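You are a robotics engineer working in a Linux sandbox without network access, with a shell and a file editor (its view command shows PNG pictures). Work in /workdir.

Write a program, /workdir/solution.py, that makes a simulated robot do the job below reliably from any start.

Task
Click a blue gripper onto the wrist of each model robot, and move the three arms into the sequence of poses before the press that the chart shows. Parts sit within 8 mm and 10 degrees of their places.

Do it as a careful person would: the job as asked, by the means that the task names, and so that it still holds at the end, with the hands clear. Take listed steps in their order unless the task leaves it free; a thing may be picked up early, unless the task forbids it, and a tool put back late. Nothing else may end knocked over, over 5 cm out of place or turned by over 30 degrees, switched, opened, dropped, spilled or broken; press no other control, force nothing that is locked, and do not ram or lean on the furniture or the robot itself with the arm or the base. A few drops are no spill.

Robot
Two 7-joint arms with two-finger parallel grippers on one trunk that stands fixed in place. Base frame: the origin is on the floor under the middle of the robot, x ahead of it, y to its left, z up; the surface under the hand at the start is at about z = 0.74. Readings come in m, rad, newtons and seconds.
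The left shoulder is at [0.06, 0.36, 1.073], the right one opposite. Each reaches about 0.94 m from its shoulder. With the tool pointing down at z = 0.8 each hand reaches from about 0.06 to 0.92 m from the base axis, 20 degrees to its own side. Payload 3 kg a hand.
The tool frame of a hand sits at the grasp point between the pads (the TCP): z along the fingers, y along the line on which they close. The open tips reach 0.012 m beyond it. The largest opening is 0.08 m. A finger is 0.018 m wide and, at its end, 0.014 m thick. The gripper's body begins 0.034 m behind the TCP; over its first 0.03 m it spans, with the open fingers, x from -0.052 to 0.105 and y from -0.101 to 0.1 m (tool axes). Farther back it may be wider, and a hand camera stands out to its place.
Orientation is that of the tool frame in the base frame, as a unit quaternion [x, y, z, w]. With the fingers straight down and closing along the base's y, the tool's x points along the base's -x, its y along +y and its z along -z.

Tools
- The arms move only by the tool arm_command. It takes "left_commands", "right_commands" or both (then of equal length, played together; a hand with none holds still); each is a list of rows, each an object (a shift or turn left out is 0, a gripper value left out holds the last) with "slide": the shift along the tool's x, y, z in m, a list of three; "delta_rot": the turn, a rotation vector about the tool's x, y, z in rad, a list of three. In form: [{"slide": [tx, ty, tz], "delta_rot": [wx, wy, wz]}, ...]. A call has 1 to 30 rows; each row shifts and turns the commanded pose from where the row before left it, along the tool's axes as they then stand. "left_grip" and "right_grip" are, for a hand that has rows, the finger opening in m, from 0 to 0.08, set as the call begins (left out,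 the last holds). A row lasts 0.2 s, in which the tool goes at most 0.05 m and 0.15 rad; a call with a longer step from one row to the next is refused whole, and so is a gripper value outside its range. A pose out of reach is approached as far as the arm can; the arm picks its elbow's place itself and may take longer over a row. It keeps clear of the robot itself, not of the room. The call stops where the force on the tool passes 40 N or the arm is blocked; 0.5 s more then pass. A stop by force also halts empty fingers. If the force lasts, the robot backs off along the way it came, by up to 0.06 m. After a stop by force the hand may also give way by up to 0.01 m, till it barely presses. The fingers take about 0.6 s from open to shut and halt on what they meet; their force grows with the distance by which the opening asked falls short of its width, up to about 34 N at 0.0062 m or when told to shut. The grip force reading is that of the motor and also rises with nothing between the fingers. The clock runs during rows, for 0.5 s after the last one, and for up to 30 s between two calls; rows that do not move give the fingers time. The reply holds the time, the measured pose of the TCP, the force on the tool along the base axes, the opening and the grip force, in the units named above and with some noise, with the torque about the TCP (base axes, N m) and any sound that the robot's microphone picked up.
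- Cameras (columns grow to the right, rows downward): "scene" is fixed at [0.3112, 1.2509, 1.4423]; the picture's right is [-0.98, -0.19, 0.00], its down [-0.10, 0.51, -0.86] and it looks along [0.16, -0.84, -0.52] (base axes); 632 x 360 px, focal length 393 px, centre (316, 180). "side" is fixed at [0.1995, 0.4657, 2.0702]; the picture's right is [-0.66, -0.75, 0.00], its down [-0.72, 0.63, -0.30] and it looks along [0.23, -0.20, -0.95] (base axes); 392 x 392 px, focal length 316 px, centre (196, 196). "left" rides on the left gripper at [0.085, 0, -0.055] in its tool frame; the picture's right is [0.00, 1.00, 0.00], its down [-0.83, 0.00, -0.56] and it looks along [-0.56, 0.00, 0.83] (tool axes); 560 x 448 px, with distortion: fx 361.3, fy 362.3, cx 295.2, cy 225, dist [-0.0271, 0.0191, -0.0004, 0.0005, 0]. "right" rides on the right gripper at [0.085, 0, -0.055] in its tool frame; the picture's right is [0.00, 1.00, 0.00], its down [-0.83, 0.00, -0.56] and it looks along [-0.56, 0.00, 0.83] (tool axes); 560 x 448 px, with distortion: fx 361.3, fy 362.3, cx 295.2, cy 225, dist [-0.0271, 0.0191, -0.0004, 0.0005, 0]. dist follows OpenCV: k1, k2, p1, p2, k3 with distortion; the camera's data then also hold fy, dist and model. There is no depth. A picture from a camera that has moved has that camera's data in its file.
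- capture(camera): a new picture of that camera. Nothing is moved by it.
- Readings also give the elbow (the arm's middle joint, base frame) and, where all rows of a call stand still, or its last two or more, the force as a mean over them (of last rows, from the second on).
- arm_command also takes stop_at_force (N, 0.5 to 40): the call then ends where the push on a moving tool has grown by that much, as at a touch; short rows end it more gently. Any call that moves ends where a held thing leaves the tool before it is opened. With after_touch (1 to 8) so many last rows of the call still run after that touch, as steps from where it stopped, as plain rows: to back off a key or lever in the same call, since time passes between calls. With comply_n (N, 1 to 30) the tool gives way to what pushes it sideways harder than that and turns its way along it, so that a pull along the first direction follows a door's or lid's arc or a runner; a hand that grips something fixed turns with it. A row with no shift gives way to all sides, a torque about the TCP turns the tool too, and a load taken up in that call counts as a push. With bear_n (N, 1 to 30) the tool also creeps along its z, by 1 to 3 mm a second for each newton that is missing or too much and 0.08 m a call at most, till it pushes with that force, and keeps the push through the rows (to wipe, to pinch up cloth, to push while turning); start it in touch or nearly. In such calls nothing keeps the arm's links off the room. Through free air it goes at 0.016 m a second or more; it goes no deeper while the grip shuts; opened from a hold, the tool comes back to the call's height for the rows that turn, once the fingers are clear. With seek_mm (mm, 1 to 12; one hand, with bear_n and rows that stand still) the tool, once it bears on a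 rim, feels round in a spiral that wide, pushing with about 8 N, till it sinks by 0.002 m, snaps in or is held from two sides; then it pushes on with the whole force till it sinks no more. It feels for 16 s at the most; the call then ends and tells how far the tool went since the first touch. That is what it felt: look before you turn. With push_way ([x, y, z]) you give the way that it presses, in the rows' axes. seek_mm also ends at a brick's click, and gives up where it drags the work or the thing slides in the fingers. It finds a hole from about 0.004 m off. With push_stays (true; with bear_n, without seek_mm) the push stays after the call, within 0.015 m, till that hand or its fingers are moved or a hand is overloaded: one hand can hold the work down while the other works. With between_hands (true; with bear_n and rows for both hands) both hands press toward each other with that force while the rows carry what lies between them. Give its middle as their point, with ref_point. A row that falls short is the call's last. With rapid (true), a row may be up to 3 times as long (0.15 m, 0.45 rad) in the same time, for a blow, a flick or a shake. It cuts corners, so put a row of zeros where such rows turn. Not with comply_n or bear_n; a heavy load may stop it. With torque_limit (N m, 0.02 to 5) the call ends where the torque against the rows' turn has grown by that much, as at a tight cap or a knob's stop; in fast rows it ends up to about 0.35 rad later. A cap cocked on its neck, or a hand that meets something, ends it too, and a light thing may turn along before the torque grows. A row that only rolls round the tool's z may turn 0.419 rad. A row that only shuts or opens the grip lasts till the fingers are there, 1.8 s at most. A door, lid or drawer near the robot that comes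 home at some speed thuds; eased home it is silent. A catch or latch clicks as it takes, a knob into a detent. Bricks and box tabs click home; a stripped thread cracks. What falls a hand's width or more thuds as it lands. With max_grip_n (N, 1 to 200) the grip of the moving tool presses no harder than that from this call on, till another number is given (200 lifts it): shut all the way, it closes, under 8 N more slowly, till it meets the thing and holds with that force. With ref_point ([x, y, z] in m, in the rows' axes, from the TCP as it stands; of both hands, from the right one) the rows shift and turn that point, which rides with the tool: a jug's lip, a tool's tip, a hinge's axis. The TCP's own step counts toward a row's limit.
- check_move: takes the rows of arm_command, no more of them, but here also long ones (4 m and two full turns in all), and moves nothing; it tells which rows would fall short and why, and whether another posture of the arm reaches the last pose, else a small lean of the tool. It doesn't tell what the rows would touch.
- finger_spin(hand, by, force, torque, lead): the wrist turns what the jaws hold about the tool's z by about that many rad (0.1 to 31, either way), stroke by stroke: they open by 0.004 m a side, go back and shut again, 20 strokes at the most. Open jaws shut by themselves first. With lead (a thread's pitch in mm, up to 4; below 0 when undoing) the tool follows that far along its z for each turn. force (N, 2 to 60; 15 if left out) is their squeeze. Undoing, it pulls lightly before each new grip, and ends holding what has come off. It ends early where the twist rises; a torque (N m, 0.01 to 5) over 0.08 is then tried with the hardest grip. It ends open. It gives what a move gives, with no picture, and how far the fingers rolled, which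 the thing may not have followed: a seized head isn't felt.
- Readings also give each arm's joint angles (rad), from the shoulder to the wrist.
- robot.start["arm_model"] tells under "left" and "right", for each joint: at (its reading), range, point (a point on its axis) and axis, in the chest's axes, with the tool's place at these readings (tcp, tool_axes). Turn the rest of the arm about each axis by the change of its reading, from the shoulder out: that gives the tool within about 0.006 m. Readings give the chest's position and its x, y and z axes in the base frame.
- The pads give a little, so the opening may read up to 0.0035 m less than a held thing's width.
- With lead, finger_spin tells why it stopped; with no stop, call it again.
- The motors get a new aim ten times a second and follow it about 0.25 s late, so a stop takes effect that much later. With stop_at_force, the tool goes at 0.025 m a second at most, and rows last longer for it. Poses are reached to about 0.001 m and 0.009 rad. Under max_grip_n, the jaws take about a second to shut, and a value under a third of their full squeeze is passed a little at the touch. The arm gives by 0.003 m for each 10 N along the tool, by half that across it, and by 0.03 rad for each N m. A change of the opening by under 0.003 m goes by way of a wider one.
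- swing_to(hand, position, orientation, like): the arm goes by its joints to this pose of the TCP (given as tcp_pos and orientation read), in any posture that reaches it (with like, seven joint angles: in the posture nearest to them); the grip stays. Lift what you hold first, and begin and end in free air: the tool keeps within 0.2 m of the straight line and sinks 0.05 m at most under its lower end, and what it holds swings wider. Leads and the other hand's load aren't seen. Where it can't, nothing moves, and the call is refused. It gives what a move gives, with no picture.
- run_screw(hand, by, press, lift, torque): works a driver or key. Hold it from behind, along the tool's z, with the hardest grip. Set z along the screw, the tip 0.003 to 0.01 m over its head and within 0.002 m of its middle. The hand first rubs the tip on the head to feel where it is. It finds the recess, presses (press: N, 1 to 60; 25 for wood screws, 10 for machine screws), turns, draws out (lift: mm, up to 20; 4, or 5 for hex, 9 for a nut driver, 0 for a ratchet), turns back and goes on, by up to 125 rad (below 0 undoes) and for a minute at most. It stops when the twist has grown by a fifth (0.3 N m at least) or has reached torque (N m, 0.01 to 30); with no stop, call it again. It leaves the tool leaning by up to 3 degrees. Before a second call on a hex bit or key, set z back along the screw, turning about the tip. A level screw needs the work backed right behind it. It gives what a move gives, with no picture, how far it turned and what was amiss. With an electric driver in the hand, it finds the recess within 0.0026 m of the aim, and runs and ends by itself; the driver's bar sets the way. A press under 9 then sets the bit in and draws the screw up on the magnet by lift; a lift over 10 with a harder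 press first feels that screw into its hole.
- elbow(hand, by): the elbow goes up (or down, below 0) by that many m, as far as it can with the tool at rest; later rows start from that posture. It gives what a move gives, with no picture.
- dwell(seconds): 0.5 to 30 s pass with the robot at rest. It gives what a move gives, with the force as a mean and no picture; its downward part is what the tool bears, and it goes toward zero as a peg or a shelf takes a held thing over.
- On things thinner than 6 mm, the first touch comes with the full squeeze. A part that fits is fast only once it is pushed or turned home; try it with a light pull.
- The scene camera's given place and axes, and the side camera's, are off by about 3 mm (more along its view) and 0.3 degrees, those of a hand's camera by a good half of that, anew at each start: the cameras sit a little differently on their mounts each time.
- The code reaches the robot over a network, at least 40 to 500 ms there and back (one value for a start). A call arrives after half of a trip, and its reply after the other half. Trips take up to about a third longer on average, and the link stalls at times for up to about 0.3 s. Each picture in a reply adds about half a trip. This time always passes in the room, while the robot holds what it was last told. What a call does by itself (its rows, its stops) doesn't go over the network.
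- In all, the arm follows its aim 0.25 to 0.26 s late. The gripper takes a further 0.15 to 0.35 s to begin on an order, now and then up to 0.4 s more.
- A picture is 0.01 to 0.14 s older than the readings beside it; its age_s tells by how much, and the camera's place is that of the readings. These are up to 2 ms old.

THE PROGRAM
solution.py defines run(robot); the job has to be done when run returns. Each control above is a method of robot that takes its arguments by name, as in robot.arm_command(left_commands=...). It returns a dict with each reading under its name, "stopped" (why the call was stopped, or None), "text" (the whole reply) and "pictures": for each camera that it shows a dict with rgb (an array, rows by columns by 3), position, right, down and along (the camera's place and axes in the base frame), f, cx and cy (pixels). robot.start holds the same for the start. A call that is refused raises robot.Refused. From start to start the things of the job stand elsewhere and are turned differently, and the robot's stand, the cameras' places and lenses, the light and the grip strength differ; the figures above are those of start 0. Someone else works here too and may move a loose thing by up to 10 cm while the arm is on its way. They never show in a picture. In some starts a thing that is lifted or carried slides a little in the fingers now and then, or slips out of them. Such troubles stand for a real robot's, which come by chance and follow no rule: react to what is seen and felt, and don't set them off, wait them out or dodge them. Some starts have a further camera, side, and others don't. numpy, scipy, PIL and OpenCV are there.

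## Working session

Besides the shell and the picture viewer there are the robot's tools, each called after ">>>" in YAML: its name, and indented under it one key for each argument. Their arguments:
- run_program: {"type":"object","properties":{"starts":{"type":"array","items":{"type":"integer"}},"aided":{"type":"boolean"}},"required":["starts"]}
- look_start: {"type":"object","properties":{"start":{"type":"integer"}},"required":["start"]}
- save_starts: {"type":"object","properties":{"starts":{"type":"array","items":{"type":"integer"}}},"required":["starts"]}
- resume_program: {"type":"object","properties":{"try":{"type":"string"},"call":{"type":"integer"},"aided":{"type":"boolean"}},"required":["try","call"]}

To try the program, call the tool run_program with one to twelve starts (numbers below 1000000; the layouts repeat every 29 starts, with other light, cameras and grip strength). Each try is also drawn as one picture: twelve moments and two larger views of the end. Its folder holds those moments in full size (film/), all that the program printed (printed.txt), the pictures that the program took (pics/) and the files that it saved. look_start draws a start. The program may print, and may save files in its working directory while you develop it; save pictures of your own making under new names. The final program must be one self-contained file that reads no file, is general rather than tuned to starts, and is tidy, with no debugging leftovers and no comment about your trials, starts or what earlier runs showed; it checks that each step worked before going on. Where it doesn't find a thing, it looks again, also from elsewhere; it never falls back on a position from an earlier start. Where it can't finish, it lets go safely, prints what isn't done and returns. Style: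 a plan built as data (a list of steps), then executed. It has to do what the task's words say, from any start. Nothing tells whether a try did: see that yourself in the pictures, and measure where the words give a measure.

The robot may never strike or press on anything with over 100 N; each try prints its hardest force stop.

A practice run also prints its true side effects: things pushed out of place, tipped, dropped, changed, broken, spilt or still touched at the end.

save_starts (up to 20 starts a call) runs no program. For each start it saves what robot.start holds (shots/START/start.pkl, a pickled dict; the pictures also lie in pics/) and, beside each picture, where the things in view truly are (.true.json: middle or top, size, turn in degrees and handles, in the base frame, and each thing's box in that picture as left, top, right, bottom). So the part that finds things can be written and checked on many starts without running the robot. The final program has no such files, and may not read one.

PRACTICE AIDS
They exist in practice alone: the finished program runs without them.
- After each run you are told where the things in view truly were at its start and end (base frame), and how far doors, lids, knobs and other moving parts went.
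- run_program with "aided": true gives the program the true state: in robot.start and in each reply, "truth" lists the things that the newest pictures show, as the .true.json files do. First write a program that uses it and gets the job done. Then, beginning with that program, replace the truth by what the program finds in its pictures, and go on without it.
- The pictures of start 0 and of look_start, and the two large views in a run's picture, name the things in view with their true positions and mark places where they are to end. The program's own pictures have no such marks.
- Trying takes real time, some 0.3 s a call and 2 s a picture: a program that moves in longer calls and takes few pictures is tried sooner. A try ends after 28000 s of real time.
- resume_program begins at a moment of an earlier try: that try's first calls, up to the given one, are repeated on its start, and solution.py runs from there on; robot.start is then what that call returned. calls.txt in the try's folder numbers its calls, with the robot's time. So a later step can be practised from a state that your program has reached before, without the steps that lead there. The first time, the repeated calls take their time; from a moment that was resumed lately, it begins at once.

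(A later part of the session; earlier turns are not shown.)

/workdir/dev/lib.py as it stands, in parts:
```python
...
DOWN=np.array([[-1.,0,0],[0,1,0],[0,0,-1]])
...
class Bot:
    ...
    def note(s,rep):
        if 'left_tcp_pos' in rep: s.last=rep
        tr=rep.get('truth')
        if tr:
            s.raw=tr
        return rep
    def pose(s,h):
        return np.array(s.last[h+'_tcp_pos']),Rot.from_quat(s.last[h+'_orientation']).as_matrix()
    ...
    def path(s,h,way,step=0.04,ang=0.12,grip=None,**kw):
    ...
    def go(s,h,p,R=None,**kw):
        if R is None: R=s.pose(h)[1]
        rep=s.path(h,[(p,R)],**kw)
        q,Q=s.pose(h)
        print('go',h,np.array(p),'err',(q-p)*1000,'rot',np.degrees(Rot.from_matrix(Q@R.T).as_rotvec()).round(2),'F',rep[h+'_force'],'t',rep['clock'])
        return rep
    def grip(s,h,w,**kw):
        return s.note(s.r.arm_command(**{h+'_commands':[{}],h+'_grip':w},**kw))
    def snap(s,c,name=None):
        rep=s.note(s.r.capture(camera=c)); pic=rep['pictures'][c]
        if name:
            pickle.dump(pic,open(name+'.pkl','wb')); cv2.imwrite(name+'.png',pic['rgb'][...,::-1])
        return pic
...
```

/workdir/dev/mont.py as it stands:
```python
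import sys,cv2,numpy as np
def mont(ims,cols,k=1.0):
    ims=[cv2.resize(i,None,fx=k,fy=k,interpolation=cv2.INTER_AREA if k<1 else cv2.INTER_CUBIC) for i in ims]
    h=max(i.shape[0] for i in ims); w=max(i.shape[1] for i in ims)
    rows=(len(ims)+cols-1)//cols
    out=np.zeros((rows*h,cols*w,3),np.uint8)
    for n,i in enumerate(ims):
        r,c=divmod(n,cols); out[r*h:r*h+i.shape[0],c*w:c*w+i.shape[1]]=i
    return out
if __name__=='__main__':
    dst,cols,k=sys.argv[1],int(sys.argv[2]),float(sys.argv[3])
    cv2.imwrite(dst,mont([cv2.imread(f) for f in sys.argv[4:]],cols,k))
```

>>> run_program:
  starts: [0]
  aided: true

```text
start 0: the program ran to its end; ended at 37 s after 27 calls; force stops 0; side effects: none; picture: runs/005_start0/film.png
truly, at the start (base frame, m): blue model gripper middle [0.298, -0.175, 0.753], turned 158.0 degrees; blue model gripper middle [0.435, -0.143, 0.753], turned 18.0 degrees; blue model gripper middle [0.602, -0.107, 0.753], turned 20.0 degrees; middle model robot wrist middle [0.47, 0.215, 0.932], turned to -90.0 degrees (shut -90.0, open 90.0); right model robot wrist middle [0.47, 0.015, 0.932], turned to -90.0 degrees (shut -90.0, open 90.0); middle model robot forearm middle [0.395, 0.215, 0.923], turned to 135.0 degrees (shut 45.0, open 135.0); right model robot forearm middle [0.395, 0.015, 0.923], turned to 135.0 degrees (shut 45.0, open 135.0); middle model robot upper arm middle [0.421, 0.215, 0.867], turned to -45.0 degrees (shut -45.0, open 45.0); left model robot wrist middle [0.47, 0.415, 0.932], turned to -90.0 degrees (shut -90.0, open 90.0); brown sample box lid flap middle [0.44, -0.393, 0.741], turned to 0.0 degrees (shut 90.0, open 0.0); right model robot upper arm middle [0.421,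 0.015, 0.867], turned to -45.0 degrees (shut -45.0, open 45.0); left model robot forearm middle [0.395, 0.415, 0.923], turned to 135.0 degrees (shut 45.0, open 135.0); brown sample box lid middle [0.44, -0.492, 0.741], turned to 0.0 degrees (shut 90.0, open 0.0); brown sample box right lid wing middle [0.534, -0.489, 0.741], turned to 0.0 degrees (shut 90.0, open 0.0); middle model robot turret middle [0.447, 0.215, 0.8], turned to -0.0 degrees (shut -90.0, open 90.0); brown sample box left lid wing middle [0.346, -0.489, 0.741], turned to 0.0 degrees (shut 90.0, open 0.0)
truly, at the end (base frame, m): blue model gripper middle [0.298, -0.175, 0.753], turned 158.0 degrees; blue model gripper middle [0.435, -0.143, 0.753], turned 18.0 degrees; blue model gripper middle [0.602, -0.107, 0.753], turned 20.0 degrees; left model robot wrist middle [0.47, 0.415, 0.932], turned to -90.0 degrees (shut -90.0, open 90.0); left model robot forearm middle [0.395, 0.415, 0.923], turned to 135.0 degrees (shut 45.0, open 135.0); left model robot upper arm middle [0.421, 0.415, 0.867], turned to -45.0 degrees (shut -45.0, open 45.0); right model robot wrist middle [0.47, 0.015, 0.932], turned to -90.0 degrees (shut -90.0, open 90.0); right model robot forearm middle [0.395, 0.015, 0.923], turned to 135.0 degrees (shut 45.0, open 135.0); right model robot upper arm middle [0.421, 0.015, 0.867], turned to -45.0 degrees (shut -45.0, open 45.0); left model robot turret middle [0.447, 0.415, 0.8], turned to -0.0 degrees (shut -90.0, open 90.0); middle model robot wrist middle [0.47, 0.215, 0.932], turned to -90.0 degrees (shut -90.0, open 90.0); middle model robot forearm middle [0.395, 0.215, 0.923], turned to 135.0 degrees (shut 45.0, open 135.0); right model robot turret middle [0.447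, 0.015, 0.8], turned to -0.0 degrees (shut -90.0, open 90.0); middle model robot upper arm middle [0.421, 0.215, 0.867], turned to -45.0 degrees (shut -45.0, open 45.0); brown sample box lid flap middle [0.44, -0.393, 0.741], turned to 0.0 degrees (shut 90.0, open 0.0); middle model robot turret middle [0.447, 0.215, 0.8], turned to -0.0 degrees (shut -90.0, open 90.0)
truly, parts that move: middle model robot wrist turns from -90 (shut) to 90 (open) degrees: -90 at the start, -90 to -90 on the way, -90 at the end; right model robot wrist turns from -90 (shut) to 90 (open) degrees: -90 at the start, -90 to -90 on the way, -90 at the end; middle model robot forearm turns from 45 (shut) to 135 (open) degrees: 135 at the start, 135 to 135 on the way, 135 at the end; right model robot forearm turns from 45 (shut) to 135 (open) degrees: 135 at the start, 135 to 135 on the way, 135 at the end; middle model robot upper arm turns from -45 (shut) to 45 (open) degrees: -45 at the start, -45 to -45 on the way, -45 at the end; left model robot wrist turns from -90 (shut) to 90 (open) degrees: -90 at the start, -90 to -90 on the way, -90 at the end; brown sample box lid flap turns from 90 (shut) to 0 (open) degrees: 0 at the start, 0 to 0 on the way, 0 at the end; right model robot upper arm turns from -45 (shut) to 45 (open) degrees: -45 at the start, -45 to -45 on the way, -45 at the end
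go right [ 0.5  -0.25  0.95] err [ 0.5  0.4 -1. ] rot [-0.06  0.01 -0.1 ] F [0.4, 1.3, 0.1] t 2.7
[[0.298, -0.175, 0.753], [0.602, -0.107, 0.753]]
go right [ 0.5674 -0.127   0.818 ] err [-26.159 -48.1    54.9  ] rot [-0.33  0.65  0.49] F [-0.1, -0.2, -0.4] t 4.7
[[0.298, -0.175, 0.753], [0.602, -0.107, 0.753]]
go right [ 0.5  -0.25  0.95] err [-0.9  0.   0. ] rot [ 0.15  0.22 -0.14] F [-1.0, -0.3, 0.3] t 6.2
go right [ 0.45   -0.1807  0.9623] err [ 1.1    -1.4799 -1.0797] rot [ 0.3  -0.05  0.33] F [0.9, 0.4, 0.0] t 9.2
go right [ 0.47  -0.053  0.983] err [-0.4     2.2102  0.6158] rot [-0.36  0.05 -0.33] F [0.3, -0.8, -0.2] t 11.0
go right [ 0.47   -0.1807  1.0073] err [ 0.6    -0.9799  1.4203] rot [-0.1  -0.33 -0.05] F [-0.4, 0.3, -0.3] t 12.5
go right [ 0.5894 -0.1871  1.0326] err [ 1.2233  1.2989 -1.3487] rot [0.32 0.48 0.04] F [0.3, -0.8, -0.2] t 13.9
go right [ 0.45 -0.2   1.2 ] err [-1.3 -1.8 -2.5] rot [-0.35 -0.16 -0.43] F [-0.7, 0.4, -0.7] t 15.9
go left [0.45 0.1  1.12] err [-1.1 -0.3  0.4] rot [ 0.11 -0.11  0.  ] F [1.1, 0.1, 0.7] t 17.6
go left [0.45 0.1  1.12] err [1.6 0.7 0.5] rot [-0.    0.16 -0.  ] F [-0.2, 0.1, 0.5] t 21.1
go left [0.45 0.3  1.12] err [-0.1 -0.6  0.3] rot [-0.34 -0.23  0.11] F [0.2, -0.8, -0.3] t 24.7
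go right [ 0.45 -0.2   1.1 ] err [-0.4  1.5 -0.1] rot [ 0.11 -0.23 -0.11] F [-0.1, -1.1, 0.2] t 28.3
go left [0.4136 0.64   1.0763] err [-0.0317  2.3    -0.0013] rot [0.09 0.18 0.14] F [0.4, -0.3, 0.6] t 34.1
go left [0.4316 0.5    1.1084] err [-0.8223 -1.4     1.0934] rot [ 0.09 -0.18 -0.14] F [-0.7, 1.5, 0.2] t 36.5
```

```bash
cd /workdir/runs/005_start0; cat calls.txt | head -8 | cut -c1-300; python3 - <<'E'
import cv2,sys
sys.path.insert(0,'/workdir/dev')
from mont import mont
L=lambda n: cv2.rotate(cv2.imread(n+'.png'),cv2.ROTATE_180)
cv2.imwrite('/workdir/v/a.png',mont([L(n) for n in ['g_side','r_side','r_side2','press','hand_y','hand_x']],3,1.15))
cv2.imwrite('/workdir/v/b.png',mont([L(n) for n in ['fing0','fing4','chart','tray']],2,1.2))
E
```

```text
1 2.7 s arm_command
2 2.8 s capture
3 4.7 s arm_command
4 4.8 s capture
5 6.2 s arm_command
6 9.2 s arm_command
7 9.3 s capture
8 11.0 s arm_command
```

View /workdir/v/a.png

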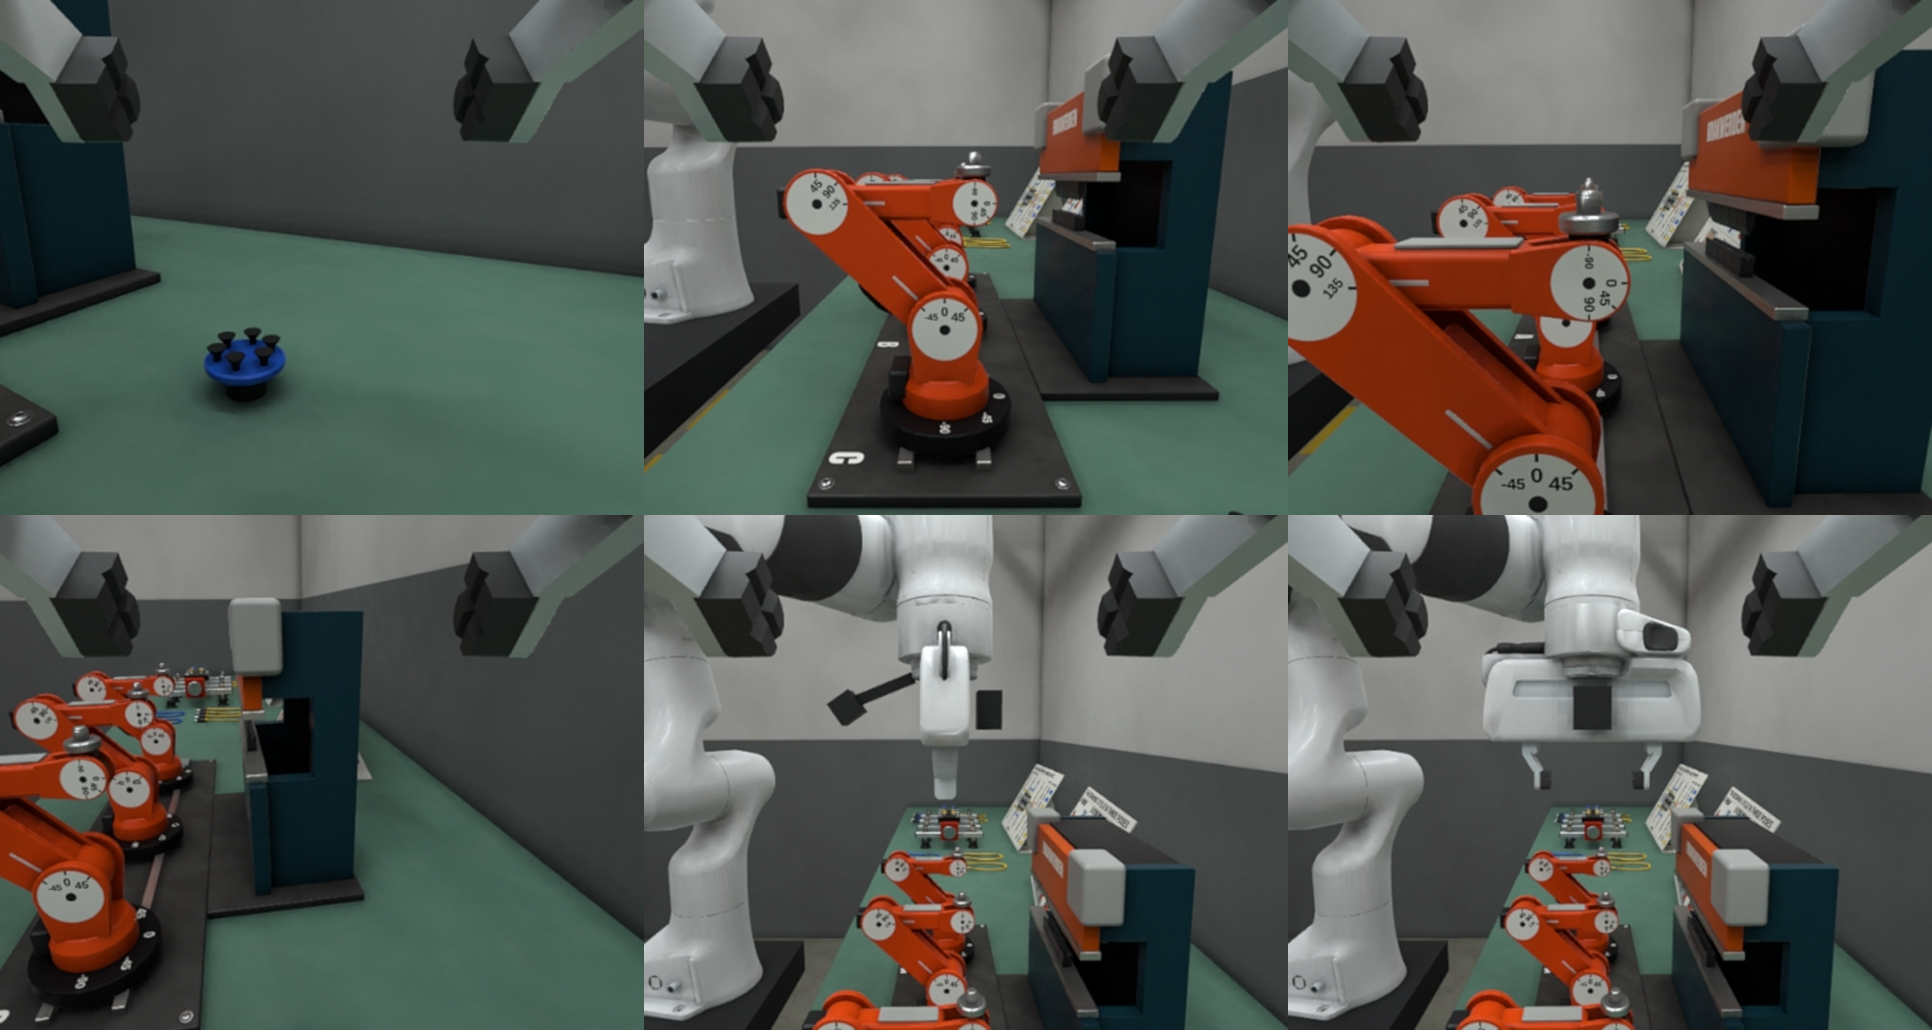

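View /workdir/v/b.png

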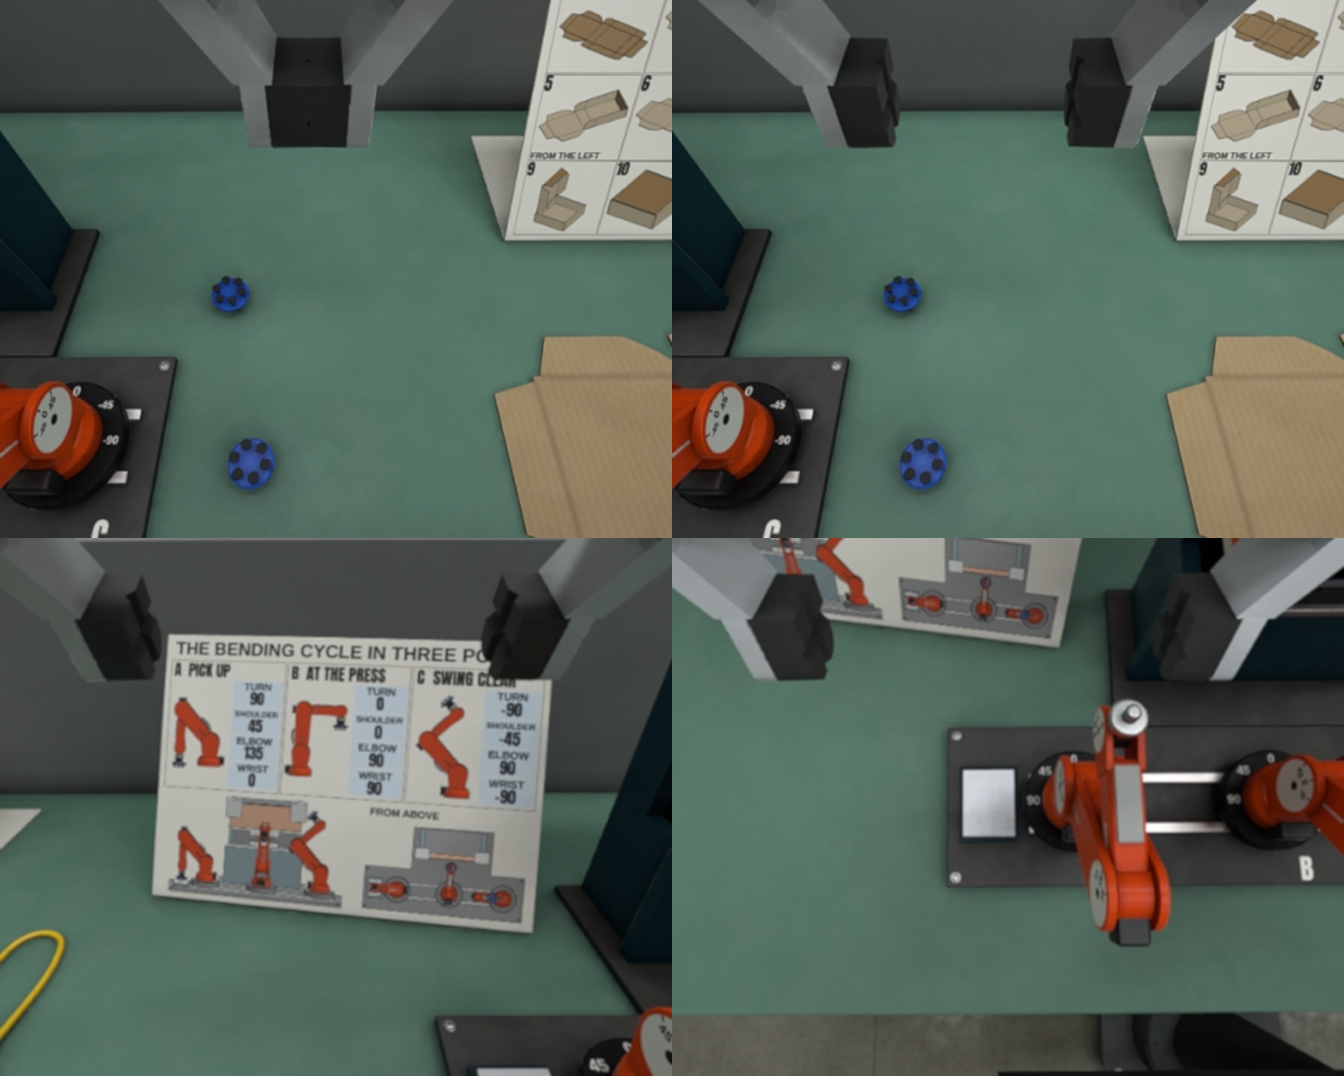

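```bash
cd /workdir; cat > dev/cam.py <<'E'
import numpy as np, cv2, pickle
np.set_printoptions(precision=4,suppress=True,linewidth=160)
def K(p): return np.array([[p['f'],0,p['cx']],[0,p.get('fy',p['f']),p['cy']],[0,0,1.]])
def D(p): return np.array(p.get('dist',np.zeros(5)),float)
def A(p): return np.array([p['right'],p['down'],p['along']])
def ray(p,uv):
    uv=np.array(uv,float).reshape(-1,1,2)
    n=cv2.undistortPoints(uv,K(p),D(p)).reshape(-1,2)
    return np.c_[n,np.ones(len(n))]@A(p)
def hit(p,uv,ax,val):
    r=ray(p,uv); o=np.array(p['position'])
    return o+r*((val-o[ax])/r[:,ax])[:,None]
def proj(p,X):
    c=(np.array(X,float).reshape(-1,3)-p['position'])@A(p).T
    return cv2.projectPoints(c,np.zeros(3),np.zeros(3),K(p),D(p))[0].reshape(-1,2)
def tri(obs):
    M=np.zeros((3,3)); b=np.zeros(3)
    for p,uv in obs:
        r=ray(p,uv)[0]; r/=np.linalg.norm(r); P=np.eye(3)-np.outer(r,r); M+=P; b+=P@p['position']
    return np.linalg.solve(M,b)
def load(f): return pickle.load(open(f,'rb'))
def ortho(p,ax,val,u,v,ur,vr,res):
    us=np.arange(ur[0],ur[1],res*np.sign(ur[1]-ur[0])); vs=np.arange(vr[0],vr[1],res*np.sign(vr[1]-vr[0]))
    U,V=np.meshgrid(us,vs); X=np.zeros(U.shape+(3,)); X[...,ax]=val; X[...,u]=U; X[...,v]=V
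    m=proj(p,X).reshape(U.shape+(2,)).astype(np.float32)
    im=cv2.remap(p['rgb'][...,::-1],m[...,0],m[...,1],cv2.INTER_CUBIC)
    return im,us,vs
def grid(im,us,vs,step=0.01):
    im=im.copy(); o=im.copy()
    for a,axis in((us,0),(vs,1)):
        for t in np.arange(np.ceil(a.min()/step),np.floor(a.max()/step)+1)*step:
            i=int(np.argmin(abs(a-t)))
            if axis==0: cv2.line(o,(i,0),(i,len(vs)),(255,255,0),1); cv2.putText(im,f'{t*1000:.0f}',(i-12,12),0,0.4,(0,255,255),1);cv2.putText(o,f'{t*1000:.0f}',(i-12,12),0,0.4,(0,255,255),1)
            else: cv2.line(o,(0,i),(len(us),i),(255,255,0),1); cv2.putText(im,f'{t*1000:.0f}',(0,i+4),0,0.4,(0,255,255),1);cv2.putText(o,f'{t*1000:.0f}',(0,i+4),0,0.4,(0,255,255),1)
    return cv2.addWeighted(im,0.7,o,0.3,0)
E
cat > dev/m1.py <<'E'
import sys; sys.path.insert(0,'dev')
from cam import *
from mont import mont
R5='runs/005_start0/'; R3='runs/003_start0/'
rs=load(R5+'r_side.pkl'); rs2=load(R5+'r_side2.pkl'); pr=load(R5+'press.pkl'); hy=load(R5+'hand_y.pkl'); hx=load(R5+'hand_x.pkl'); gs=load(R5+'g_side.pkl')
al=load(R3+'all.pkl'); tray=load(R5+'tray.pkl'); ch=load(R5+'chart.pkl')
def px(x,y,col,row,k=1.15): # from rotated montage
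    return (559-((x+.5)/k-.5-col*560), 447-((y+.5)/k-.5-row*448))
print('shoulder dial',tri([(rs,px(945,330,1,0)),(rs2,px(1538,504,2,0)),(pr,px(71,897,0,1))]))
print('elbow dial',tri([(rs,px(817,204,1,0)),(rs2,px(1301,288,2,0))]))
print('wrist dial',tri([(rs,px(974,203,1,0)),(rs2,px(1589,283,2,0)),(pr,px(83,779,0,1))]))
print('plate corners',hit(rs,[px(808,496,1,0),px(1081,496,1,0)],2,0.748), 'foot',hit(rs,[px(808,506,1,0),px(1081,506,1,0)],2,0.74))
print('plate far',hit(tray,[px(948,729,1,1,1.2),px(947,885,1,1,1.2)],2,0.748))
print('press base',hit(rs,[px(1218,393,1,0),px(1042,393,1,0)],2,0.748))
print('press foot',hit(rs,[px(1091,380,1,0),px(1108,380,1,0),px(1198,374,1,0)],2,0.748))
print('press foot',hit(pr,[px(254,893,0,1),px(271,893,0,1),px(352,875,0,1)],2,0.748))
print('top rear',tri([(pr,px(363,611,0,1)),(hy,px(1195,869,1,1))]))
print('cyl top front',tri([(pr,px(231,600,0,1)),(hy,px(1072,850,1,1))]))
print('cyl top rear',tri([(pr,px(281,600,0,1)),(hy,px(1124,850,1,1))]))
print('cyl bot rear',tri([(pr,px(282,674,0,1)),(hy,px(1124,924,1,1))]))
print('beam bot',tri([(rs2,px(1818,218,2,0)),(hy,px(1099,958,1,1))]))
print('bed top',tri([(rs2,px(1776,312,2,0)),(pr,px(246,777,0,1)),(rs,px(1093,243,1,0))]))
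print('chart feet',hit(ch,[px(152,895,0,1,1.2),px(532,932,0,1,1.2)],2,0.74))
a=grid(*ortho(rs2,1,0.015,0,2,(0.43,0.51),(0.97,0.89),0.000125),0.005)
b=grid(*ortho(rs,1,0.015-0.02,0,2,(0.32,0.51),(0.97,0.74),0.000333),0.01)
c=grid(*ortho(hy,1,0.1,0,2,(0.32,0.53),(1.32,1.09),0.000333),0.02)
d=grid(*ortho(hx,1,0.1,0,2,(0.33,0.57),(1.32,1.09),0.000333),0.02)
e=grid(*ortho(load(R3+'r_top.pkl'),2,0.935,1,0,(-0.03,0.06),(0.40,0.49),0.000125),0.005)
f=grid(*ortho(gs,0,0.602,1,2,(-0.07,-0.145),(0.79,0.725),0.000125),0.005)
print(gs['position'],hy['position'])
cv2.imwrite('v/a.png',mont([a,b,e,c,d,f],3,0.9))
E
python3 dev/m1.py
```

```text
shoulder dial [ 0.4494 -0.0117  0.8394]
elbow dial [ 0.3641 -0.0042  0.9239]
wrist dial [0.4691 0.0012 0.9244]
plate corners [[ 0.3652 -0.0574  0.748 ]
 [ 0.5345 -0.0563  0.748 ]] foot [[ 0.3644 -0.0564  0.74  ]
 [ 0.5354 -0.0553  0.74  ]]
plate far [[0.5331 0.5443 0.748 ]
 [0.368  0.5431 0.748 ]]
press base [[0.7006 0.0703 0.748 ]
 [0.5378 0.0702 0.748 ]]
press foot [[0.5914 0.0954 0.748 ]
 [0.6081 0.0954 0.748 ]
 [0.7045 0.1082 0.748 ]]
press foot [[0.5833 0.0931 0.748 ]
 [0.6015 0.0899 0.748 ]
 [0.6968 0.1061 0.748 ]]
top rear [0.6927 0.0919 1.0319]
cyl top front [0.579  0.1197 1.0424]
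cyl top rear [0.6248 0.1061 1.0442]
cyl bot rear [0.6186 0.0787 0.9817]
beam bot [0.6032 0.0924 0.9395]
bed top [0.5819 0.0879 0.8839]
chart feet [[0.6946 0.8391 0.74  ]
 [0.6384 0.4157 0.74  ]]
[ 0.4559 -0.2261  0.8596] [ 0.4492 -0.299   1.1692]
```

View /workdir/v/a.png

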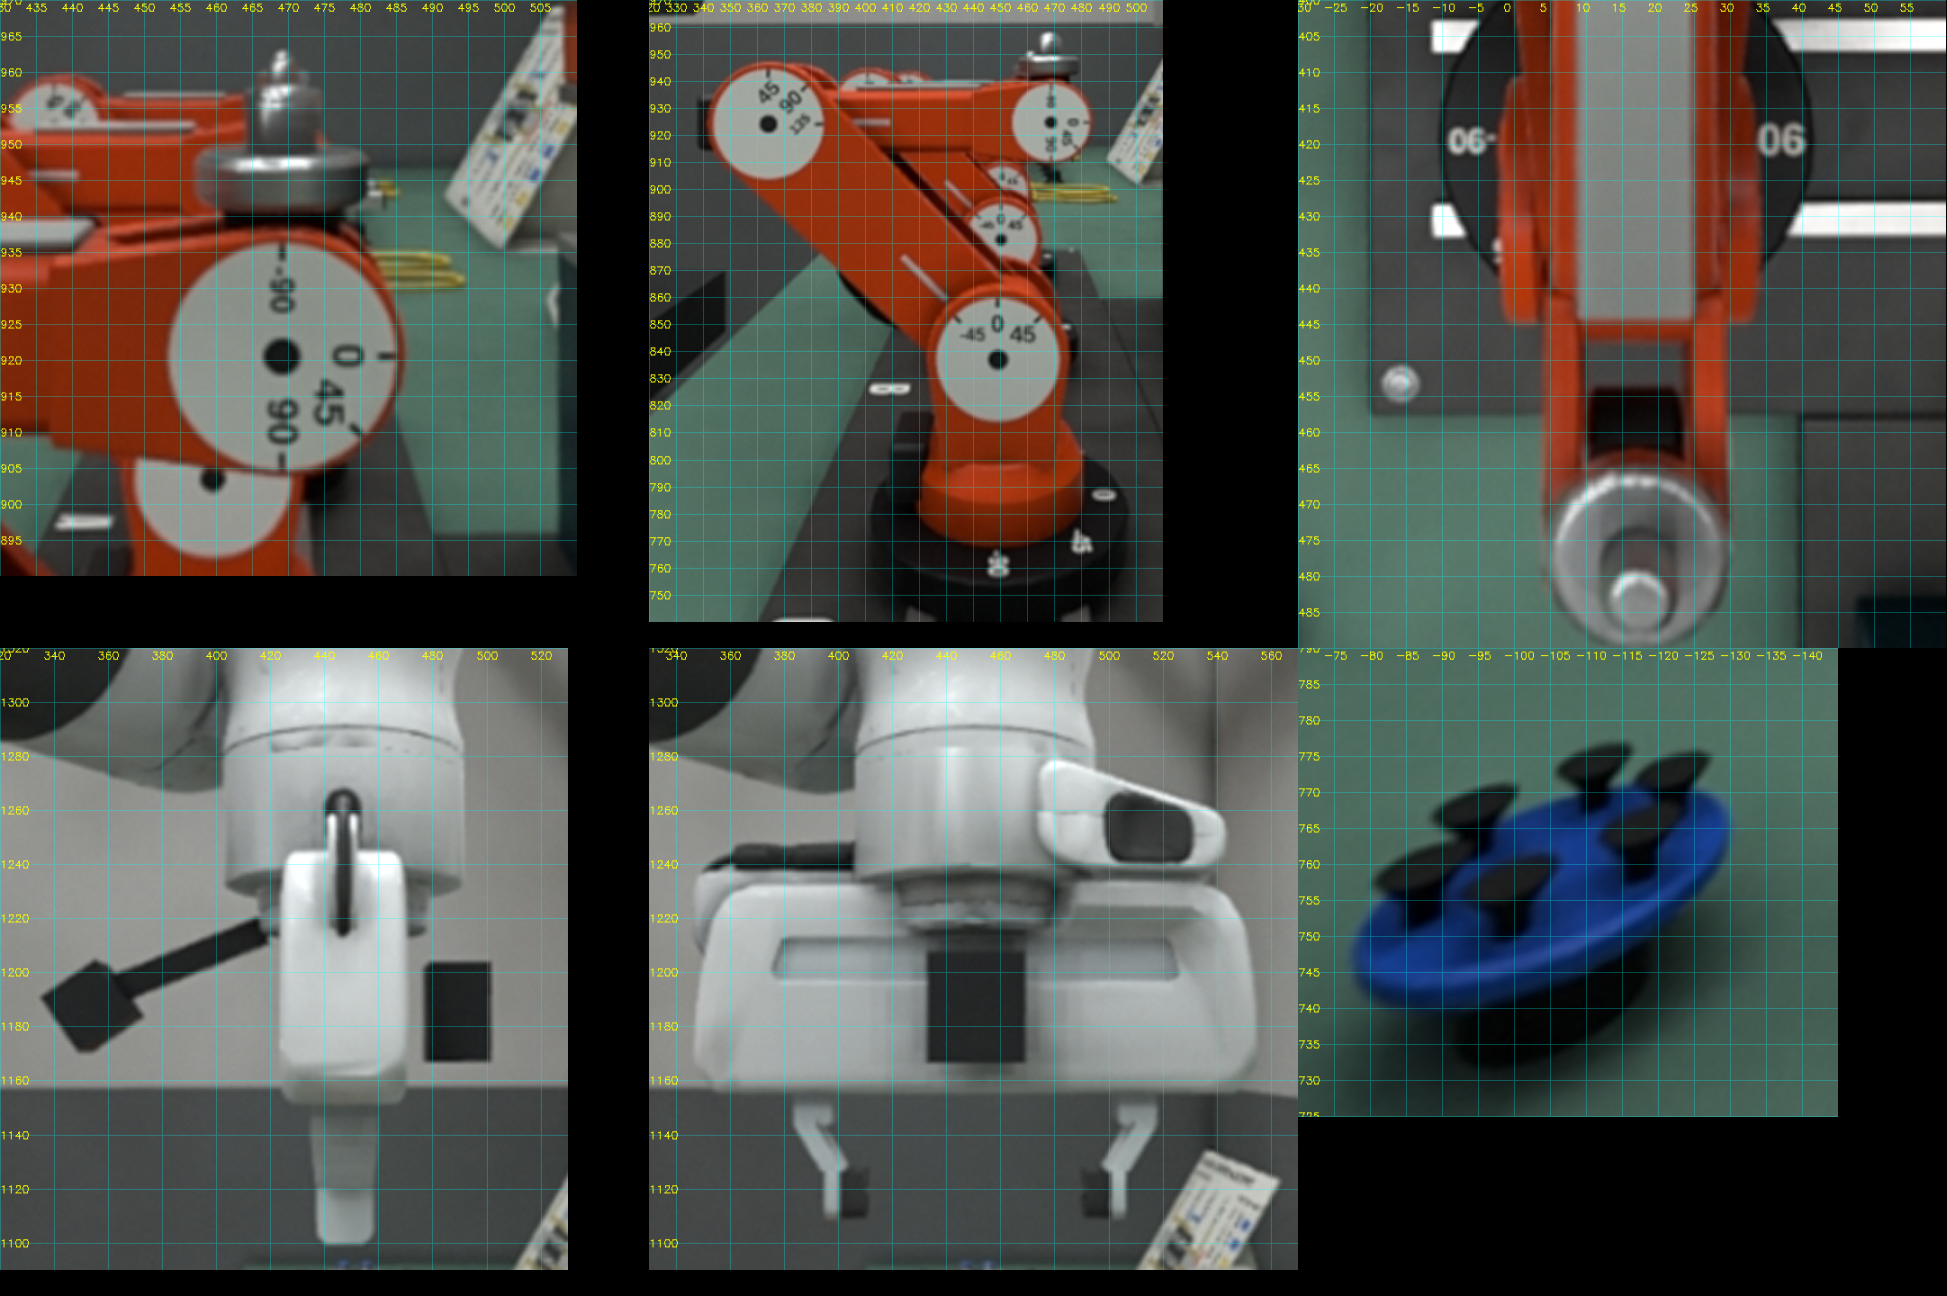

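```bash
cd /workdir; cat >> dev/lib.py <<'E'
def brief(b,h,rep,tag=''):
    p,R=b.pose(h)
    extra=[l for l in rep['text'].split('\n') if not l.startswith(('left_','right_','chest','clock','left joints','right joints'))]
    print(tag,p,'F',rep[h+'_force'],'M',rep[h+'_moment'],'o',rep[h+'_opening'],'g',rep[h+'_grip_force'],rep['stopped'] or '',extra or '')
def joints(b,who):
    return {t['name'].split()[3]:t['now'] for t in b.raw if t['name'].startswith(who+' model')}
def blues(b): return [(t['centre'],t['yaw'],t['tilt']) for t in b.raw if 'gripper' in t['name']]
E
cat > solution.py <<'E'
import sys; sys.path.insert(0,'/workdir/dev')
from lib import *
def run(robot):
    b=Bot(robot); h='right'
    t=np.array([0.602,-0.107,0.754])
    b.go(h,t+[0,0,0.1],DOWN,grip=0.06)
    b.snap(h); print(blues(b))
    g=[np.array(c) for c,_,_ in blues(b)]; t=min(g,key=lambda c:np.linalg.norm(c-t)); t[2]=0.755
    for i in range(3): b.go(h,t+[0,0,0.03],DOWN)
    for i in range(3): brief(b,h,b.grip(h,0.06),'still')
    b.snap(h,'pre'); print(blues(b))
    b.go(h,t,DOWN); b.go(h,t,DOWN)
    b.snap(h,'at')
    brief(b,h,b.grip(h,0.0),'shut')
    b.snap(h,'held'); print(blues(b))
    b.go(h,[t[0],t[1],1.0],DOWN)
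    b.snap(h,'held2'); print(blues(b))
    P=np.array([0.47,0.015,0.98])
    b.go(h,P+[0,0,0.02],DOWN); b.go(h,P,DOWN); b.go(h,P,DOWN)
    b.snap(h,'over'); print(blues(b))
    for i in range(14):
        rep=b.note(robot.arm_command(right_commands=[{'slide':[0,0,0.002]}],stop_at_force=25)); brief(b,h,rep,'dn')
        if rep['stopped'] or rep['right_force'][2]>22: break
    b.snap(h,'on'); print(blues(b),joints(b,'right'))
    brief(b,h,b.grip(h,0.06),'open')
    b.go(h,P+[0,0,0.02],DOWN)
    b.snap(h,'after'); print(blues(b),joints(b,'right'))
E
```

```text
(no output)
```

>>> run_program:
  starts: [0]
  aided: true

```text
start 0: the program ran to its end; ended at 31 s after 38 calls; force stops 0; side effects: none; picture: runs/006_start0/film.png
truly, at the start (base frame, m): blue model gripper middle [0.298, -0.175, 0.753], turned 158.0 degrees; blue model gripper middle [0.435, -0.143, 0.753], turned 18.0 degrees; blue model gripper middle [0.602, -0.107, 0.753], turned 20.0 degrees; middle model robot wrist middle [0.47, 0.215, 0.932], turned to -90.0 degrees (shut -90.0, open 90.0); right model robot wrist middle [0.47, 0.015, 0.932], turned to -90.0 degrees (shut -90.0, open 90.0); middle model robot forearm middle [0.395, 0.215, 0.923], turned to 135.0 degrees (shut 45.0, open 135.0); right model robot forearm middle [0.395, 0.015, 0.923], turned to 135.0 degrees (shut 45.0, open 135.0); middle model robot upper arm middle [0.421, 0.215, 0.867], turned to -45.0 degrees (shut -45.0, open 45.0); left model robot wrist middle [0.47, 0.415, 0.932], turned to -90.0 degrees (shut -90.0, open 90.0); brown sample box lid flap middle [0.44, -0.393, 0.741], turned to 0.0 degrees (shut 90.0, open 0.0); right model robot upper arm middle [0.421, 0.015,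 0.867], turned to -45.0 degrees (shut -45.0, open 45.0); left model robot forearm middle [0.395, 0.415, 0.923], turned to 135.0 degrees (shut 45.0, open 135.0); brown sample box lid middle [0.44, -0.492, 0.741], turned to 0.0 degrees (shut 90.0, open 0.0); brown sample box right lid wing middle [0.534, -0.489, 0.741], turned to 0.0 degrees (shut 90.0, open 0.0); middle model robot turret middle [0.447, 0.215, 0.8], turned to -0.0 degrees (shut -90.0, open 90.0); brown sample box left lid wing middle [0.346, -0.489, 0.741], turned to 0.0 degrees (shut 90.0, open 0.0)
truly, at the end (base frame, m): blue model gripper middle [0.298, -0.175, 0.753], turned 158.0 degrees; blue model gripper middle [0.435, -0.143, 0.753], turned 18.0 degrees; blue model gripper middle [0.47, 0.015, 0.961], turned 19.0 degrees; right model robot wrist middle [0.47, 0.015, 0.932], turned to -89.9 degrees (shut -90.0, open 90.0); right model robot forearm middle [0.395, 0.015, 0.923], turned to 135.0 degrees (shut 45.0, open 135.0); right model robot upper arm middle [0.421, 0.015, 0.867], turned to -45.0 degrees (shut -45.0, open 45.0); right model robot turret middle [0.447, 0.015, 0.8], turned to -0.2 degrees (shut -90.0, open 90.0); middle model robot wrist middle [0.47, 0.215, 0.932], turned to -90.0 degrees (shut -90.0, open 90.0); middle model robot forearm middle [0.395, 0.215, 0.923], turned to 135.0 degrees (shut 45.0, open 135.0); middle model robot upper arm middle [0.421, 0.215, 0.867], turned to -45.0 degrees (shut -45.0, open 45.0); middle model robot turret middle [0.447, 0.215, 0.8], turned to -0.0 degrees (shut -90.0, open 90.0); left model robot wrist middle [0.47, 0.415, 0.932], turned to -90.0 degrees (shut -90.0, open 90.0); left model robot forearm middle [0.395, 0.415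, 0.923], turned to 135.0 degrees (shut 45.0, open 135.0); left model robot upper arm middle [0.421, 0.415, 0.867], turned to -45.0 degrees (shut -45.0, open 45.0); left model robot turret middle [0.447, 0.415, 0.8], turned to -0.0 degrees (shut -90.0, open 90.0)
truly, parts that move: middle model robot wrist turns from -90 (shut) to 90 (open) degrees: -90 at the start, -90 to -90 on the way, -90 at the end; right model robot wrist turns from -90 (shut) to 90 (open) degrees: -90 at the start, -90 to -89.9 on the way, -89.9 at the end; middle model robot forearm turns from 45 (shut) to 135 (open) degrees: 135 at the start, 135 to 135 on the way, 135 at the end; right model robot forearm turns from 45 (shut) to 135 (open) degrees: 135 at the start, 135 to 135 on the way, 135 at the end; middle model robot upper arm turns from -45 (shut) to 45 (open) degrees: -45 at the start, -45 to -45 on the way, -45 at the end; left model robot wrist turns from -90 (shut) to 90 (open) degrees: -90 at the start, -90 to -90 on the way, -90 at the end; brown sample box lid flap turns from 90 (shut) to 0 (open) degrees: 0 at the start, 0 to 0 on the way, 0 at the end; right model robot upper arm turns from -45 (shut) to 45 (open) degrees: -45 at the start, -45 to -44.9 on the way, -45 at the end
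.  ] F [-0.2, -0.4, -0.3] t 9.6
shut [ 0.6028 -0.1075  0.7551] F [0.4, -0.7, 0.1] M [0.01, -0.01, 0.0] o 0.0379 g 33.9  
[([0.298, -0.175, 0.753], 158.0, 0), ([0.602, -0.108, 0.753], 20.0, 0)]
go right [ 0.602 -0.107  1.   ] err [ 0.1  0.6 -0.8] rot [ 0.   -0.11  0.  ] F [-0.7, 0.4, -0.5] t 13.1
[([0.298, -0.175, 0.753], 158.0, 0), ([0.601, -0.106, 0.998], 20.0, 1)]
go right [0.47  0.015 1.   ] err [ 2.1 -1.9  0.9] rot [-0.11  0.23  0.34] F [0.4, -0.7, -0.4] t 14.9
go right [0.47  0.015 0.98 ] err [-1.9  2.4 -0.3] rot [ 0.   -0.23  0.  ] F [0.6, 0.6, 0.2] t 15.7
go right [0.47  0.015 0.98 ] err [-0.1 -0.1 -0.4] rot [ 0.   -0.23 -0.11] F [-0.3, 0.2, 0.5] t 16.5
[([0.298, -0.175, 0.753], 158.0, 0), ([0.435, -0.143, 0.753], 18.0, 0), ([0.469, 0.015, 0.978], 20.0, 1)]
dn [0.4698 0.0148 0.9784] F [0.3, 0.6, -0.5] M [0.03, 0.02, 0.01] o 0.0382 g 34.4  
dn [0.4698 0.015  0.9764] F [0.5, -0.8, 0.0] M [0.0, -0.01, 0.01] o 0.0382 g 33.6  
dn [0.4692 0.0142 0.9744] F [0.0, -0.2, -0.9] M [0.02, -0.04, -0.03] o 0.0382 g 33.9  
dn [0.4694 0.0141 0.9727] F [0.1, -0.6, 0.5] M [-0.02, 0.05, 0.0] o 0.0382 g 33.8  
dn [0.4697 0.0145 0.9711] F [1.7, -0.4, 0.8] M [-0.01, -0.04, -0.01] o 0.0382 g 33.8  
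dn [0.4701 0.0146 0.9702] F [1.1, 0.9, 2.8] M [0.02, -0.05, 0.0] o 0.0382 g 34.2  
dn [0.47   0.0148 0.9672] F [6.1, 3.7, 2.5] M [0.03, -0.11, 0.0] o 0.0382 g 33.9  
dn [0.4701 0.0148 0.9661] F [2.6, 4.3, 1.5] M [0.04, -0.07, -0.04] o 0.0382 g 33.7  
dn [0.4703 0.0147 0.964 ] F [1.6, 3.9, 1.3] M [0.05, -0.03, 0.01] o 0.0382 g 33.8  
dn [0.4708 0.0151 0.9631] F [3.8, 4.0, 4.4] M [0.09, 0.05, 0.01] o 0.0382 g 34.5  ['heard: snap']
dn [0.4708 0.0151 0.9631] F [5.4, 2.7, 6.5] M [0.1, 0.03, 0.03] o 0.0382 g 34.2  
dn [0.4708 0.0151 0.963 ] F [3.3, 1.7, 9.0] M [0.11, 0.06, 0.03] o 0.0382 g 34.7  
dn [0.4708 0.0152 0.963 ] F [1.1, -2.7, 14.6] M [0.09, 0.09, 0.06] o 0.0382 g 33.8  
dn [0.471  0.0153 0.963 ] F [0.6, -3.1, 20.3] M [0.07, 0.07, 0.04] o 0.0382 g 34.2  
[([0.298, -0.175, 0.753], 158.0, 0), ([0.435, -0.143, 0.753], 18.0, 0), ([0.47, 0.015, 0.961], 20.0, 1)] {'wrist': -90.0, 'forearm': 135.0, 'upper': -44.9, 'turret': -0.2}
open [0.4709 0.0154 0.963 ] F [0.1, -0.8, 0.1] M [0.01, -0.03, 0.01] o 0.0601 g 0.0  
go right [0.47  0.015 1.   ] err [-0.5 -1.1 -9.4] rot [-0.46  0.23  0.  ] F [0.2, -0.1, -0.5] t 30.9
[([0.298, -0.175, 0.753], 158.0, 0), ([0.435, -0.143, 0.753], 18.0, 0), ([0.47, 0.015, 0.961], 19.0, 0)] {'wrist': -89.9, 'forearm': 135.0, 'upper': -45.0, 'turret': -0.2}
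```

```bash
cd /workdir/runs/006_start0; head -14 printed.txt | cut -c1-170; python3 ../../dev/mont.py ../../v/a.png 3 0.9 pre.png at.png held.png over.png on.png after.png
```

```text
go right [ 0.602 -0.107  0.854] err [0.9 0.  0.7] rot [-0.11  0.23  0.  ] F [-0.3, -0.9, -0.3] t 2.6
[([0.298, -0.175, 0.753], 158.0, 0), ([0.602, -0.107, 0.753], 20.0, 0)]
go right [ 0.602 -0.107  0.785] err [ 0.3 -0.2 -1.1] rot [ 0.   -0.23 -0.11] F [-0.1, -0.5, 0.6] t 3.8
go right [ 0.602 -0.107  0.785] err [-0.7  0.4 -0.1] rot [ 0.   -0.34  0.  ] F [0.3, -1.3, -0.6] t 4.6
go right [ 0.602 -0.107  0.785] err [-0.6  0.4 -0.2] rot [-0.11  0.34  0.  ] F [0.1, 0.3, 0.0] t 5.4
still [ 0.6014 -0.1066  0.7849] F [-0.9, 0.3, -0.4] M [-0.02, 0.01, 0.01] o 0.0599 g 0.0  
still [ 0.6014 -0.1066  0.7849] F [1.4, 0.2, -0.7] M [0.01, -0.04, -0.01] o 0.0599 g 0.1  
still [ 0.6014 -0.1066  0.7849] F [0.5, 0.5, 0.7] M [-0.01, -0.02, -0.01] o 0.0599 g 0.0  
[([0.298, -0.175, 0.753], 158.0, 0), ([0.602, -0.107, 0.753], 20.0, 0)]
go right [ 0.602 -0.107  0.755] err [-0.1  0.4  0.2] rot [-0.11  0.23  0.  ] F [-0.2, -0.1, 0.1] t 8.8
go right [ 0.602 -0.107  0.755] err [ 0.7 -0.5  0.1] rot [ 0.46 -0.11  0.  ] F [-0.2, -0.4, -0.3] t 9.6
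shut [ 0.6028 -0.1075  0.7551] F [0.4, -0.7, 0.1] M [0.01, -0.01, 0.0] o 0.0379 g 33.9  
[([0.298, -0.175, 0.753], 158.0, 0), ([0.602, -0.108, 0.753], 20.0, 0)]
go right [ 0.602 -0.107  1.   ] err [ 0.1  0.6 -0.8] rot [ 0.   -0.11  0.  ] F [-0.7, 0.4, -0.5] t 13.1
```

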